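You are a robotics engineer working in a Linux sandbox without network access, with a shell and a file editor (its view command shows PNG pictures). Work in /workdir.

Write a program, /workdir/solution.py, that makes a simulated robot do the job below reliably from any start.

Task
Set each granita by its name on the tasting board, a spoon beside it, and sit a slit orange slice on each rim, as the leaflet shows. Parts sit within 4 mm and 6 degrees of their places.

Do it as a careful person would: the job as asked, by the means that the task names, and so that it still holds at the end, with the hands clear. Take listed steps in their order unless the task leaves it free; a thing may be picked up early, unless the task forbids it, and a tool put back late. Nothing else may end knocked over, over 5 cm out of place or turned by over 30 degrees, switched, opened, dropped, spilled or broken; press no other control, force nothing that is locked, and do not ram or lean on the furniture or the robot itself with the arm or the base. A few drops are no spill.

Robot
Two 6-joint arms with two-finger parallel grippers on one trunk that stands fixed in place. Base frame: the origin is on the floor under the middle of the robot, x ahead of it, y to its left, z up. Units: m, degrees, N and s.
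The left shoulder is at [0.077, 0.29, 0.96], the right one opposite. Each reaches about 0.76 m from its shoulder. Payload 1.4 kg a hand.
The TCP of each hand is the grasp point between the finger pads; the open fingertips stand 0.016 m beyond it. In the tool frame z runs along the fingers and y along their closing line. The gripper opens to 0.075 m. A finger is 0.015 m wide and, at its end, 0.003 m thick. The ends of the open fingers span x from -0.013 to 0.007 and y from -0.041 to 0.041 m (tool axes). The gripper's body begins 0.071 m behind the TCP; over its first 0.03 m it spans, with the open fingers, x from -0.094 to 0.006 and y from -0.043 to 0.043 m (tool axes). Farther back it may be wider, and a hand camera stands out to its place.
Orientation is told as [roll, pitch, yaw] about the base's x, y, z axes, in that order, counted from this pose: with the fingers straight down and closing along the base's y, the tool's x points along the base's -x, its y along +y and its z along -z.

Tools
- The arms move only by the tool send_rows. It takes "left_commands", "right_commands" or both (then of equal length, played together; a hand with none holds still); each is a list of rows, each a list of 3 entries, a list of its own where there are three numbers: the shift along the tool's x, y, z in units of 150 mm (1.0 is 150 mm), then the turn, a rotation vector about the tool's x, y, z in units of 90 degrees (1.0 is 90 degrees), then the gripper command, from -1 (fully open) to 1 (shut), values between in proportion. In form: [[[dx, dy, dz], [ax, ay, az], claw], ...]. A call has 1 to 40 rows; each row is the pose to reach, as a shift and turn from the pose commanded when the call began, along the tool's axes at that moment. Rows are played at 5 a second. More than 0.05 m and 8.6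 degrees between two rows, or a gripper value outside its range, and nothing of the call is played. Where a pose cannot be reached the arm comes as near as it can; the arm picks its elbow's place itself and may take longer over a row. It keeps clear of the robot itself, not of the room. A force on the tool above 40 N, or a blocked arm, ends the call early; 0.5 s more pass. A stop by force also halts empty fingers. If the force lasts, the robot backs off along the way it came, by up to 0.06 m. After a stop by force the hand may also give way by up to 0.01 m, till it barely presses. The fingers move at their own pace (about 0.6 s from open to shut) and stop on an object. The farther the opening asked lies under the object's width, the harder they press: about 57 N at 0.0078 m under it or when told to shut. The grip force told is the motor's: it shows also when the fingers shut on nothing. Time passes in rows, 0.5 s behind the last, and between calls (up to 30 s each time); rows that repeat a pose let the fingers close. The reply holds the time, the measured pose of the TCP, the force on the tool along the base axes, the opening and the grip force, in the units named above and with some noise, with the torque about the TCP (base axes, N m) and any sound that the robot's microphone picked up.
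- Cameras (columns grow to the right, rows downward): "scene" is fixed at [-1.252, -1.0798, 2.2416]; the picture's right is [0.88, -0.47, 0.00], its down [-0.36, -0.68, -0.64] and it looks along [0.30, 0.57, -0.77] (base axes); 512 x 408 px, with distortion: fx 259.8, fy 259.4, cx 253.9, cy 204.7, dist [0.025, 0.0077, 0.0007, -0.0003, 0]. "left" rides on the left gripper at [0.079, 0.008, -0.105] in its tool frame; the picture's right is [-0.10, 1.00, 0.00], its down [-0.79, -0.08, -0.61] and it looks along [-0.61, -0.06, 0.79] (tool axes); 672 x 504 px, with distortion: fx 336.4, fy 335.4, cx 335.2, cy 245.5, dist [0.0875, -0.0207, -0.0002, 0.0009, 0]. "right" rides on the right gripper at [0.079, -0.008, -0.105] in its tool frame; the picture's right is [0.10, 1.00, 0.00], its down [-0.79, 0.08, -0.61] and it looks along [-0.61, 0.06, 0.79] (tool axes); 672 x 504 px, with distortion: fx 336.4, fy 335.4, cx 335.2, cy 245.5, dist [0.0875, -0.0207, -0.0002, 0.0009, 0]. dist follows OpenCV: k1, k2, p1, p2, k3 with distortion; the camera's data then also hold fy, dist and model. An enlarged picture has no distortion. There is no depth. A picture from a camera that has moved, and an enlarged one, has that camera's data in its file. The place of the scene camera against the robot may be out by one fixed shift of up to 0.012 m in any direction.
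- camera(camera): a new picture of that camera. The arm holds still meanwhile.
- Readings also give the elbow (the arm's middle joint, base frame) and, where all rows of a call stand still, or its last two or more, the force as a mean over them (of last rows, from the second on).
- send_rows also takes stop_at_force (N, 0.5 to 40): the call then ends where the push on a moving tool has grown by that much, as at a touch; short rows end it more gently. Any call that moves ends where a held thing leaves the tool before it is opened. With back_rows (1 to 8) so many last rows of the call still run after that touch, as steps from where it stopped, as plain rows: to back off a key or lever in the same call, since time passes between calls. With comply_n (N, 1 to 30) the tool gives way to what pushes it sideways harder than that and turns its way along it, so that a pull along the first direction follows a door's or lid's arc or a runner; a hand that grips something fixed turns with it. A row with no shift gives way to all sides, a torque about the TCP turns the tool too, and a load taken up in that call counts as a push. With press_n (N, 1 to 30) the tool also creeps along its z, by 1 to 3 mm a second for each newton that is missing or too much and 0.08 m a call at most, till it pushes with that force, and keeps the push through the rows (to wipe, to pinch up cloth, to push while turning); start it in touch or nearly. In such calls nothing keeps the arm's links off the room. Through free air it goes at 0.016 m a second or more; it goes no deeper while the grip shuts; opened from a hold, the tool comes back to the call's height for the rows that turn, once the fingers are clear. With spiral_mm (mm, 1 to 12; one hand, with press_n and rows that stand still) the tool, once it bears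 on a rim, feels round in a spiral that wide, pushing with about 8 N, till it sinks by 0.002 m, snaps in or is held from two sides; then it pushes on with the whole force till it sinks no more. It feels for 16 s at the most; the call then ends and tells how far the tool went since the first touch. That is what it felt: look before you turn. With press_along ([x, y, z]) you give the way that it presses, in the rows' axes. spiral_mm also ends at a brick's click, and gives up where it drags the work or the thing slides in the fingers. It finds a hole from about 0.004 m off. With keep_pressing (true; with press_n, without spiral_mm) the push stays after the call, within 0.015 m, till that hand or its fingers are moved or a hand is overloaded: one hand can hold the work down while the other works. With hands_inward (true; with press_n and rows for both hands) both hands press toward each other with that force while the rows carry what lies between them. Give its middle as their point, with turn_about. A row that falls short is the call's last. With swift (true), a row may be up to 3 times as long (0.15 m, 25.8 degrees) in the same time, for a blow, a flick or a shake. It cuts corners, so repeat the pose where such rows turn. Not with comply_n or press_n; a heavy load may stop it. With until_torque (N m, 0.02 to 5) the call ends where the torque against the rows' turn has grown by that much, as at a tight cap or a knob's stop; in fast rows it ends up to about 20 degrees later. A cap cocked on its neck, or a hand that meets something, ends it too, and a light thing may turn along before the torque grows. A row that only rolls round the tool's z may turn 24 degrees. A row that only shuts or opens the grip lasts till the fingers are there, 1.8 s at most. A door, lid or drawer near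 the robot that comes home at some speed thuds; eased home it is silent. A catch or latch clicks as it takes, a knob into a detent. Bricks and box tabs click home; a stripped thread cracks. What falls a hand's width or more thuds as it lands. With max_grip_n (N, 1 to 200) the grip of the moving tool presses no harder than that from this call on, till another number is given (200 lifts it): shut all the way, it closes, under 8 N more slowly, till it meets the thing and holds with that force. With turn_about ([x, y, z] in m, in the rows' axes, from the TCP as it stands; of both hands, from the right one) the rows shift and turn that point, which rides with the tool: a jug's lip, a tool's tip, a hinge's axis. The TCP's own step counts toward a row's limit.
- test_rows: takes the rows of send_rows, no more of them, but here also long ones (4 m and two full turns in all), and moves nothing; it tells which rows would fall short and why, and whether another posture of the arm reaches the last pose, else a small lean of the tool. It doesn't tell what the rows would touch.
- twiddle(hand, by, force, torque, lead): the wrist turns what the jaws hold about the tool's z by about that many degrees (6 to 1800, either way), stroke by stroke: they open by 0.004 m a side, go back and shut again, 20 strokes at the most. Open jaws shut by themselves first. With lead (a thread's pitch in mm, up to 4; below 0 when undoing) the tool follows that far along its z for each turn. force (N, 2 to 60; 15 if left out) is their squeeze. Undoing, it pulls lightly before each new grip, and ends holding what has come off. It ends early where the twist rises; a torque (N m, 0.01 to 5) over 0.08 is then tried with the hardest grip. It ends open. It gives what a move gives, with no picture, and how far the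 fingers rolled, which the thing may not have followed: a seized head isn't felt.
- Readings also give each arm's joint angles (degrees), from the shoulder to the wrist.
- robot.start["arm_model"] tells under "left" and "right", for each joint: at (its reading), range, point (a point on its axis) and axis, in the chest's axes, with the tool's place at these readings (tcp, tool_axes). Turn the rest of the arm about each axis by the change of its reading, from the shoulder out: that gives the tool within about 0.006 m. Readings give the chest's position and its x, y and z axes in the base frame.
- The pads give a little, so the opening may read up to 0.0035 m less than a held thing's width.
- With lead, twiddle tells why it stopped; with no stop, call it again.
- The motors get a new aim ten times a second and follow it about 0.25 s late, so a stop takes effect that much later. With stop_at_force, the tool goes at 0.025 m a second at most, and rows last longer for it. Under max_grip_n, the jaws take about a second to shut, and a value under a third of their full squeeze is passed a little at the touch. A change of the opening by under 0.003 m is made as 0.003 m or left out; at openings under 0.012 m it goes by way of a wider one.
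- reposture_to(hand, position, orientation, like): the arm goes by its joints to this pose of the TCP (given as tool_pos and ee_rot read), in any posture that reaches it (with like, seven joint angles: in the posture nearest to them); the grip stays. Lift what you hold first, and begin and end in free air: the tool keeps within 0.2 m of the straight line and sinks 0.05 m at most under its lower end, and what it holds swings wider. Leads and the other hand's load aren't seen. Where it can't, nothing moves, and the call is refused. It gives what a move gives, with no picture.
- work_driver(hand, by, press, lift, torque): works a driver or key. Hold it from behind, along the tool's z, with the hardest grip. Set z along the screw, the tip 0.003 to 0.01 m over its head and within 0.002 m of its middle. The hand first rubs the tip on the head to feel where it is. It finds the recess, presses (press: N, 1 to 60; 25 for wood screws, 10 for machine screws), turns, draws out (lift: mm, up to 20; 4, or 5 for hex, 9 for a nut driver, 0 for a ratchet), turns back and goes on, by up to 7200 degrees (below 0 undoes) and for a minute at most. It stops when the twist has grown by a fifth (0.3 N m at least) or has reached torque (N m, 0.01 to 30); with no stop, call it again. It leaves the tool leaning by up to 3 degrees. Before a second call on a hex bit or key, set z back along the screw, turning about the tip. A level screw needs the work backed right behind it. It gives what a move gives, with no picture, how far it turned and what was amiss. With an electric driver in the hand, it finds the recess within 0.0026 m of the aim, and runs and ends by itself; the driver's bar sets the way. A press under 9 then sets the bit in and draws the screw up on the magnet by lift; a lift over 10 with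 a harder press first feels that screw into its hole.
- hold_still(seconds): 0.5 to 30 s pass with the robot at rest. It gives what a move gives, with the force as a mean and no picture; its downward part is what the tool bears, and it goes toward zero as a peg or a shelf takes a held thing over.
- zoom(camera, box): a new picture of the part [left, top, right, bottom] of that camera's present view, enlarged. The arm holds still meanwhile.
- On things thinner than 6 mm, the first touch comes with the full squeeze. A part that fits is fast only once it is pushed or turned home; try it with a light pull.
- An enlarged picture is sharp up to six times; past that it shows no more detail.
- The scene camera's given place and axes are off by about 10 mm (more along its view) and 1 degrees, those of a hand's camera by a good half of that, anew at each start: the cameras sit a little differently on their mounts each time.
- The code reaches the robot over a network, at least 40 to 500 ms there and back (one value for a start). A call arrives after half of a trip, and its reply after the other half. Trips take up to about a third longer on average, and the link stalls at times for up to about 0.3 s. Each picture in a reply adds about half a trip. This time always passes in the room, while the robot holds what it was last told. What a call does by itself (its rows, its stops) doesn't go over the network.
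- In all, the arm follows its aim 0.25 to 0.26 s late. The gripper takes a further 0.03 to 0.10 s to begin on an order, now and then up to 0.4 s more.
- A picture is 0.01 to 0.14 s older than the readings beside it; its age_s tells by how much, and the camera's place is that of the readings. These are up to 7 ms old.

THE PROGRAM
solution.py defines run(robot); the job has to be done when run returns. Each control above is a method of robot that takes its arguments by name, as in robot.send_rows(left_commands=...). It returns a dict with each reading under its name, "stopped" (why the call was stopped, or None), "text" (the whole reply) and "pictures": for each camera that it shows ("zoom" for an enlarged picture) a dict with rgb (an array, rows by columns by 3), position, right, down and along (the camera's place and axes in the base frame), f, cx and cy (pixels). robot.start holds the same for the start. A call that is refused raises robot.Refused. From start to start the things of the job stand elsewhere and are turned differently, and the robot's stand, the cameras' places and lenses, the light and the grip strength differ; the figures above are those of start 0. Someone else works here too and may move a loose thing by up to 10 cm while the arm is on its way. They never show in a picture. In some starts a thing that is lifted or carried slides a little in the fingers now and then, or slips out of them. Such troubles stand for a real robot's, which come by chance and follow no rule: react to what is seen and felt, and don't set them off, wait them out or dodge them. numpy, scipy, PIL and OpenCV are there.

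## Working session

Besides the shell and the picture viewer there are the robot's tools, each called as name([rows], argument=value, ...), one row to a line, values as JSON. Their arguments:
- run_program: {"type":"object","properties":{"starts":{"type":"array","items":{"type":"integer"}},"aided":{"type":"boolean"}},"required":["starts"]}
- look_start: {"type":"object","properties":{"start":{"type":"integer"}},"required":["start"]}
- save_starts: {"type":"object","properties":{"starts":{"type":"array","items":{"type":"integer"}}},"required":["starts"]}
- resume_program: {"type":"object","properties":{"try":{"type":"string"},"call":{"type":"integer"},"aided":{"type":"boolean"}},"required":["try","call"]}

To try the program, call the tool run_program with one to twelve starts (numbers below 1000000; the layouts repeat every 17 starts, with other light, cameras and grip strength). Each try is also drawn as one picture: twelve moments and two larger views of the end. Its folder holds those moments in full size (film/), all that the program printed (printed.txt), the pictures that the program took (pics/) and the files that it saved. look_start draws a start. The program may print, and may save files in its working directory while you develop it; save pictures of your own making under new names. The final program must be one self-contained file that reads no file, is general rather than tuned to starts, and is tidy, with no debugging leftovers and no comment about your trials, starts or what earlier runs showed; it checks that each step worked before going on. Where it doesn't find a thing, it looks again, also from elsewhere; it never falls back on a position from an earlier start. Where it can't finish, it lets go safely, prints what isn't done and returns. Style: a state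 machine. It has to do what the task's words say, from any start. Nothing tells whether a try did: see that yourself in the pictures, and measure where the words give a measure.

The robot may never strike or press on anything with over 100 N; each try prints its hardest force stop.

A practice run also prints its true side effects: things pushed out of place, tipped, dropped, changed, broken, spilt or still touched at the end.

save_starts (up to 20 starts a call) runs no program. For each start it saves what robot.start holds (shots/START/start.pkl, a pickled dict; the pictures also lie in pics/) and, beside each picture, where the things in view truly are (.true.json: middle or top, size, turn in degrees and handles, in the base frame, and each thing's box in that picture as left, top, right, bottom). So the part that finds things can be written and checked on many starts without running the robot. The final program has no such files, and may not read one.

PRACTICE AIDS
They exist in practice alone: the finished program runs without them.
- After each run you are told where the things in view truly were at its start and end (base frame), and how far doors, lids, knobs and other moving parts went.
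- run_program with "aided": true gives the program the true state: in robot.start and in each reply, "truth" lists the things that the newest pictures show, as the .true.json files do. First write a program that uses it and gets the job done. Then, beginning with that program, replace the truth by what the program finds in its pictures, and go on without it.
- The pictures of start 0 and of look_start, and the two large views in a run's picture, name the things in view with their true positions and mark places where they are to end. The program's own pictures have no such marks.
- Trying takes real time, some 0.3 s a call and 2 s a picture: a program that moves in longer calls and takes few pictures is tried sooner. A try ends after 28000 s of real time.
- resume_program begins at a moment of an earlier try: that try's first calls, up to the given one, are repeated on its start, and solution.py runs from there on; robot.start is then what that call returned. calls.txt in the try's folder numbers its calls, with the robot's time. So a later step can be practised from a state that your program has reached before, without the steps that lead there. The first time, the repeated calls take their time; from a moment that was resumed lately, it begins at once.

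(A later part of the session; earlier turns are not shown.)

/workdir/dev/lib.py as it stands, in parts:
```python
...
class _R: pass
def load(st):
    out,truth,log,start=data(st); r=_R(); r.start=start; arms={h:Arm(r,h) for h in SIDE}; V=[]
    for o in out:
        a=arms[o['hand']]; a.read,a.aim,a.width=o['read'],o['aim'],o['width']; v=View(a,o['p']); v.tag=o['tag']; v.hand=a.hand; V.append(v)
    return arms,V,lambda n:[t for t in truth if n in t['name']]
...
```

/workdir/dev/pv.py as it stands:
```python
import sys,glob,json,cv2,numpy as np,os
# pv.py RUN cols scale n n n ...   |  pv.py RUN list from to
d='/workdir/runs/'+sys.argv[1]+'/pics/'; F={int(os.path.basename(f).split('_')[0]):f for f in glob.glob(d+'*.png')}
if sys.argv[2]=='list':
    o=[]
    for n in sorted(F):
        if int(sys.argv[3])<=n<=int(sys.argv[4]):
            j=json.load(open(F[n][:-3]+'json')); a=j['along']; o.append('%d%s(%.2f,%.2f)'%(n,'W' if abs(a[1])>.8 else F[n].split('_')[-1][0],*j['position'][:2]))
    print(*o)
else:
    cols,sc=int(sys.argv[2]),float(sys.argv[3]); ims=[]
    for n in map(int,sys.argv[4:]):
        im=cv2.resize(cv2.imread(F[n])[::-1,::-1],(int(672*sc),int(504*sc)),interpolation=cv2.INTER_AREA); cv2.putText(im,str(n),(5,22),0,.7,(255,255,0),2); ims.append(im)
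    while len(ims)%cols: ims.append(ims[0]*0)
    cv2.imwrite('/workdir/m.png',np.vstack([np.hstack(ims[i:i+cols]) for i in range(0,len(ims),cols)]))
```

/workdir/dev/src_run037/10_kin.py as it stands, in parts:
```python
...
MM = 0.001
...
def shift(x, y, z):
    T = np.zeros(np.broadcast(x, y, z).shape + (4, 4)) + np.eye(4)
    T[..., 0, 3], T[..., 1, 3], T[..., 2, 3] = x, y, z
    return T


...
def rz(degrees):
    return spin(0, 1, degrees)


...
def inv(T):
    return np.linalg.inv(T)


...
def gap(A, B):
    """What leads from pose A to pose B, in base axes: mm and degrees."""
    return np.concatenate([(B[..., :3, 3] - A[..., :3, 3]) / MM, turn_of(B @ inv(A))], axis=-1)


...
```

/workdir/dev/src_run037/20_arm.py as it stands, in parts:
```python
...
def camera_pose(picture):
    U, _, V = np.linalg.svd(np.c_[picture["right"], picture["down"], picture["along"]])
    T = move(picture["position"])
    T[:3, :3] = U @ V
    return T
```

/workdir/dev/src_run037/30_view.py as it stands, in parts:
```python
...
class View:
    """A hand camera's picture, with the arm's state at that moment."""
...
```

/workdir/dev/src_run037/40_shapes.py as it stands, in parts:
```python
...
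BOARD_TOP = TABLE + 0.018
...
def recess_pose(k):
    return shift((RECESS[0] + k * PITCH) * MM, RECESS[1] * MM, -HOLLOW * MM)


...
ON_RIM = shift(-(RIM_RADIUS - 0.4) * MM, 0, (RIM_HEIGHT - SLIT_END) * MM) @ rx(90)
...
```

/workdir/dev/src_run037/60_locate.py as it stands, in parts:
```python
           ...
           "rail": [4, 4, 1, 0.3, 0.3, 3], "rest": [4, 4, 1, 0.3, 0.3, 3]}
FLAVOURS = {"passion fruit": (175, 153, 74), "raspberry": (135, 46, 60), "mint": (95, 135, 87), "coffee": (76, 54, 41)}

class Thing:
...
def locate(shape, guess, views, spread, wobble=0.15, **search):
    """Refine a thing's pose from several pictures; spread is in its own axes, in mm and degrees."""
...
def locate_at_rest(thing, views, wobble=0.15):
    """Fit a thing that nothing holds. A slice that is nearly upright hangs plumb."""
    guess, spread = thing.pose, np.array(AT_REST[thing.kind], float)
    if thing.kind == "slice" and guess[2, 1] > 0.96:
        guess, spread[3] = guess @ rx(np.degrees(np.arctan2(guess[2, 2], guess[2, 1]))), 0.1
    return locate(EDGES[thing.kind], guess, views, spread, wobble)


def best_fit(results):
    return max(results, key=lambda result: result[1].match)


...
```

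View /workdir/m.png

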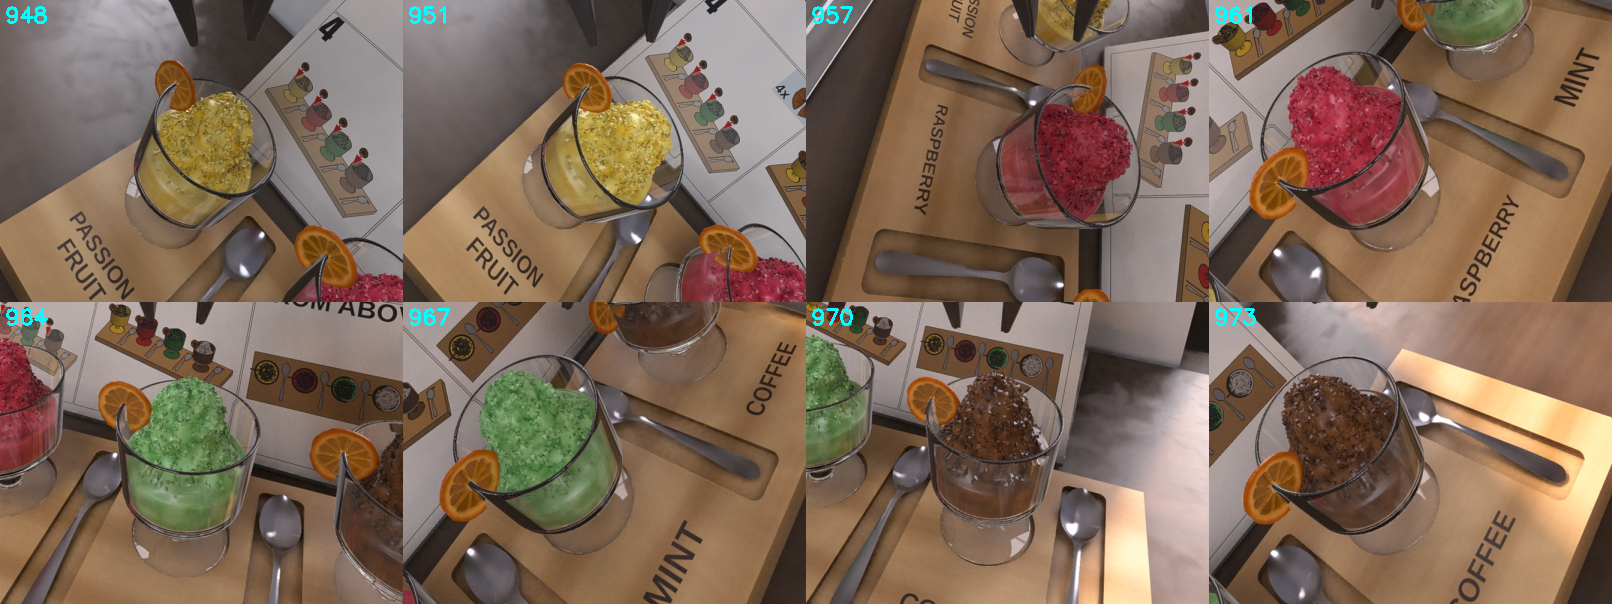

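```bash
cd /workdir; sed -n '/^class View/,/def mask_robot/p' src/30_view.py | head -40; head -c 1500 dev/r203.py; for s in 236 239 244 245; do echo; echo == $s $(grep reposture runs/037_start$s/calls.txt | tail -n +3 | cut -d' ' -f1); n=$(grep reposture runs/037_start$s/calls.txt | sed -n 3p | cut -d' ' -f1); sed -n $((n-14)),$((n+1))p runs/037_start$s/calls.txt | awk '{if(p)printf "%.1f%s ", $2-p,substr($4,1,1); p=$2}'; done; echo; python3 dev/pv.py 037_start239 list 115 640 | sed 's/([^)]*)//g'
```

```text
class View:
    """A hand camera's picture, with the arm's state at that moment."""

    def __init__(self, arm, picture):
        self.arm, self.picture = arm, picture
        self.read, self.lag, self.trim, self.width = arm.read.copy(), arm.lag(), arm.trim, arm.width
        self.rgb = cv2.GaussianBlur(picture["rgb"].astype(np.float32), (0, 0), 0.7)
        self.free = np.zeros(self.rgb.shape[:2], np.uint8)
        self.free[4:-4, 4:-4] = 1
        self.slope = None

    def mask(self, pieces, margin=4):
        """Leave out of account what some convex pieces, given as points of the room, cover."""
        hidden, eye = np.zeros_like(self.free), inv(self.camera())
        for piece in pieces:
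            rays = carry(eye, piece)
            if (rays[:, 2] > 0.01).any():
                cv2.fillConvexPoly(hidden, cv2.convexHull(lens(self.picture, rays[rays[:, 2] > 0.01]).astype(np.int32)), 1)
        self.free &= 1 - cv2.dilate(hidden, np.ones((2 * margin + 1,) * 2))
        return self

    def mask_robot(self, margin=4):
exec(open('/workdir/dev/lib.py').read())
RUN='033_start203'
start=pickle.load(open('/workdir/shots/203/start.pkl','rb')); r=_R(); r.start=start
arms={h:Arm(r,h) for h in SIDE}
F={int(os.path.basename(f).split('_')[0]):f for f in glob.glob(f'/workdir/runs/{RUN}/pics/*.png')}
last={h:None for h in SIDE}
def pic(n,h,prev=None):
    j=json.load(open(F[n][:-3]+'json')); j['rgb']=cv2.imread(F[n])[:,:,::-1].copy()
    if 'zoom' not in F[n]:
        for k in ('dist','fy'): j.setdefault(k,start['pictures'][h][k])
    a=arms[h]; a.read=inverse(h,camera_pose(j)@inv(a.told_mounts[0]))
    p=last[h] if prev is None else prev
    a.aim=a.read+(0 if p is None else 0.8*FRICTION*np.sign(a.read-p)); last[h]=a.read
    return View(a,j).mask_robot()
if __name__=='__main__':
    V={h:[pic(n,h) for n in ns] for h,ns in (('left',(5,7,10,23,25,28,30,33,35,39,44)),('right',(14,16,19,48,51,53,56,58,61,*[n for n in sorted(F) if n>61][:2])))}
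    rough=spot_board(V['left'][:3]+V['right'][:3]); print(rough)
    for h in V: fit_mount(arms[h],V[h])
    close=[v for p in zip(V['left'][3:],V['right'][3:]) for v in p]
    B,m=calibrate(list(arms.values()),close,rough); print(len(m),B)
    for a in arms.values(): print(a.offset,a.gain,a.droop,a.wind_up)
    pickle.dump(({h:{k:getattr(a,k) for k in ('offset','gain','droop','wind_up','base','mount')} for h,a in arms.items()},B),open('/workdir/dev/c203.pkl','wb'))

== 236 337 367
2.9s 0.2z 1.4s 3.9s 1.7s 0.2z 2.4s 2.2s 0.9s 2.2s 2.5s 2.0s 0.2z 1.1r 11.7s 
== 239 205 231
1.6s 1.4s 0.2z 2.1s 2.0s 0.9s 2.2s 2.7s 0.1z 5.7s 1.5s 2.0s 2.3s 0.9r 4.4s 
== 244 405 434
0.1z 1.4s 3.8s 1.8s 1.5s 0.1z 1.9s 2.1s 0.8s 1.6s 2.5s 1.9s 0.1z 1.1r 13.0s 
== 245 493 528
0.3z 1.5s 2.9s 2.2s 1.7s 0.3z 2.4s 2.0s 1.6s 1.0s 2.0s 3.1s 0.3z 1.3r 13.0s 
118r 120r 123r 125z 128z 132z 135z 138z 140z 144z 153z 159r 174r 175z 178r 179z 182z 184z 190z 198z 202r 211r 212z 215r 216z 218z 220W 224z 226z 231z 238z 246r 248r 251r 253r 255r 257r 260r 262r 265r 267r 269r 273l 276l 279l 281l 283l 285l 287l 289l 293z 295W 300r 302r 305r 308z 310W 313z 315z 319z 329z 332r 340r 341z 343r 344z 349z 353z 356z 358W 363W 369W 373l 386r 387z 390r 391z 394r 395z 398r 399z 404z 411z 414r 426r 427z 431r 432z 434z 436W 439z 442z 445z 450W 454z 456z 461W 468W 480r 495r 496z 499r 500z 502z 504W 508z 514z 519r 530r 531z 533r 534z 537z 540z 545z 552z 558W 580r 581z 583r 584z 587z 591W 595z 605z 610l 629r 630z 632r 633z 636z 639z
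```

```bash
cd /workdir; cat > dev/r235.py <<'E'
exec(open('/workdir/dev/lib.py').read())
class Still(View):
    def __init__(s,n):
        j=json.load(open(f'runs/037_start235/pics/{n}_zoom.json')); j['rgb']=cv2.imread(f'runs/037_start235/pics/{n}_zoom.png')[:,:,::-1].copy()
        a=_R(); a.read=np.zeros(6); a.lag=lambda:0; a.trim=np.eye(4); a.width=.016
        View.__init__(s,a,j)
    def camera(s,*a): return s.trim@camera_pose(s.picture)
B=shift(.639,-.145,BOARD_TOP)@rz(-87.1)
for name,k,xy,ns,true in (('mint',2,(.658,-.178),(964,967),None),('coffee',3,(.665,-.293),(970,973),(664,-256)),('raspberry',1,(.652,-.063),(957,961),(651,-26))):
    G=B@recess_pose(k); ideal=G@ON_RIM; G[:2,3]=xy; V=[Still(n) for n in ns]
    for v in V:
        P,f=best_fit([locate(board_edges,B@shift(x,y,0),[v],[8,8,8,2,2,2]) for x in (-.012,0,.012) for y in (-.012,0,.012)]); v.trim=B@inv(P)
        P,g=locate(glass_edges,G,[v],np.repeat([2.5,.3],3)); v.trim=G@inv(P)@v.trim; print('  match %.2f %.2f'%(f.match,g.match),end='')
    S,f=locate_at_rest(Thing('slice',G@ON_RIM),V); d=gap(ideal,S)
    print(' ',name,'m%.2f'%f.match,np.round(S[:3,3]/MM,1),true,'off %.1f mm %.1f deg'%(np.linalg.norm(d[:3]),np.linalg.norm(d[3:])))
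E
python3 dev/r235.py; python3 dev/pv.py 037_start239 4 0.6 238 246 248 251
```

```text
  match 0.58 0.63  match 0.56 0.70  mint m0.69 [ 656.7 -141.   847.9] None off 1.1 mm 2.3 deg
  match 0.60 0.59  match 0.70 0.63  coffee m0.67 [ 663.1 -255.9  847.2] (664, -256) off 1.5 mm 4.0 deg
  match 0.64 0.65  match 0.63 0.71  raspberry m0.74 [649.2 -25.8 847.5] (651, -26) off 1.9 mm 0.1 deg
```

View /workdir/m.png

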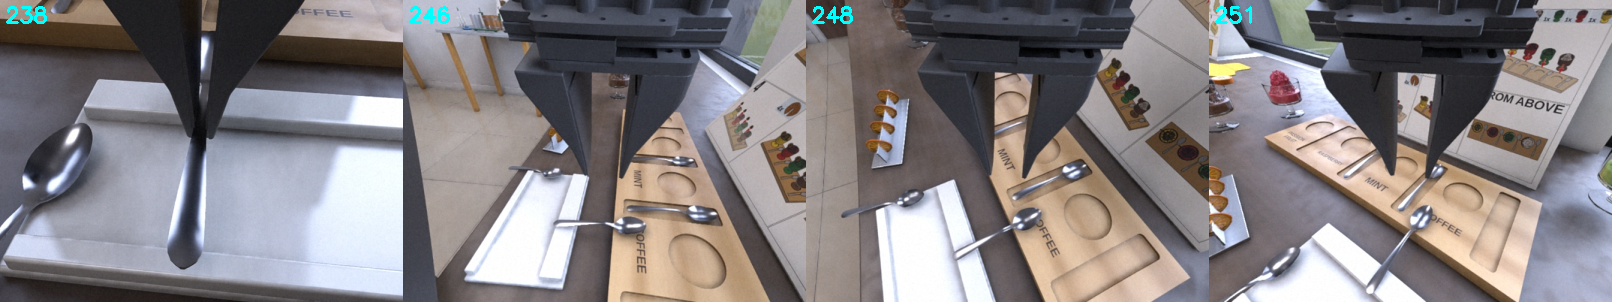

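```bash
cd /workdir; cmp solution.py runs/037_start246/solution.py && echo "same as tested"; python3 -m py_compile solution.py && echo compiles; grep -n -E "\bopen\(|pickle|imread|imwrite|np\.load|np\.save|truth|import os|import sys|sleep|TODO|debug" solution.py; grep -n "print(" solution.py; grep -n -i -E '(#|""").*\b(trial|earlier run|layout|start [0-9]|practice)\b' solution.py; grep -n -E "^(import|from) " solution.py; cat runs/037_start*/printed.txt | sed 's/row [0-9]*//' | sort | uniq -c
```

```text
same as tested
compiles
1947:                print("Setback:", setback)
2144:        print("Not done: " + ", ".join(missing) if missing else "The tasting board is set.")
7:import collections
8:import functools
9:import itertools
11:import cv2
12:import numpy as np
13:from scipy import linalg, ndimage, optimize
14:from scipy.sparse import csgraph
15:from scipy.spatial.distance import cdist
16:from scipy.spatial.transform import Rotation
      1 Setback: the left arm was stopped in  (left hand): the arm was blocked; the commanded pose is now the measured one
      2 Setback: the right arm was stopped in  (right hand): the arm was blocked; the commanded pose is now the measured one
      1 Setback: the right arm was stopped in  (right hand): the held thing left the tool; the commanded pose is now the measured one
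     12 The tasting board is set.
```

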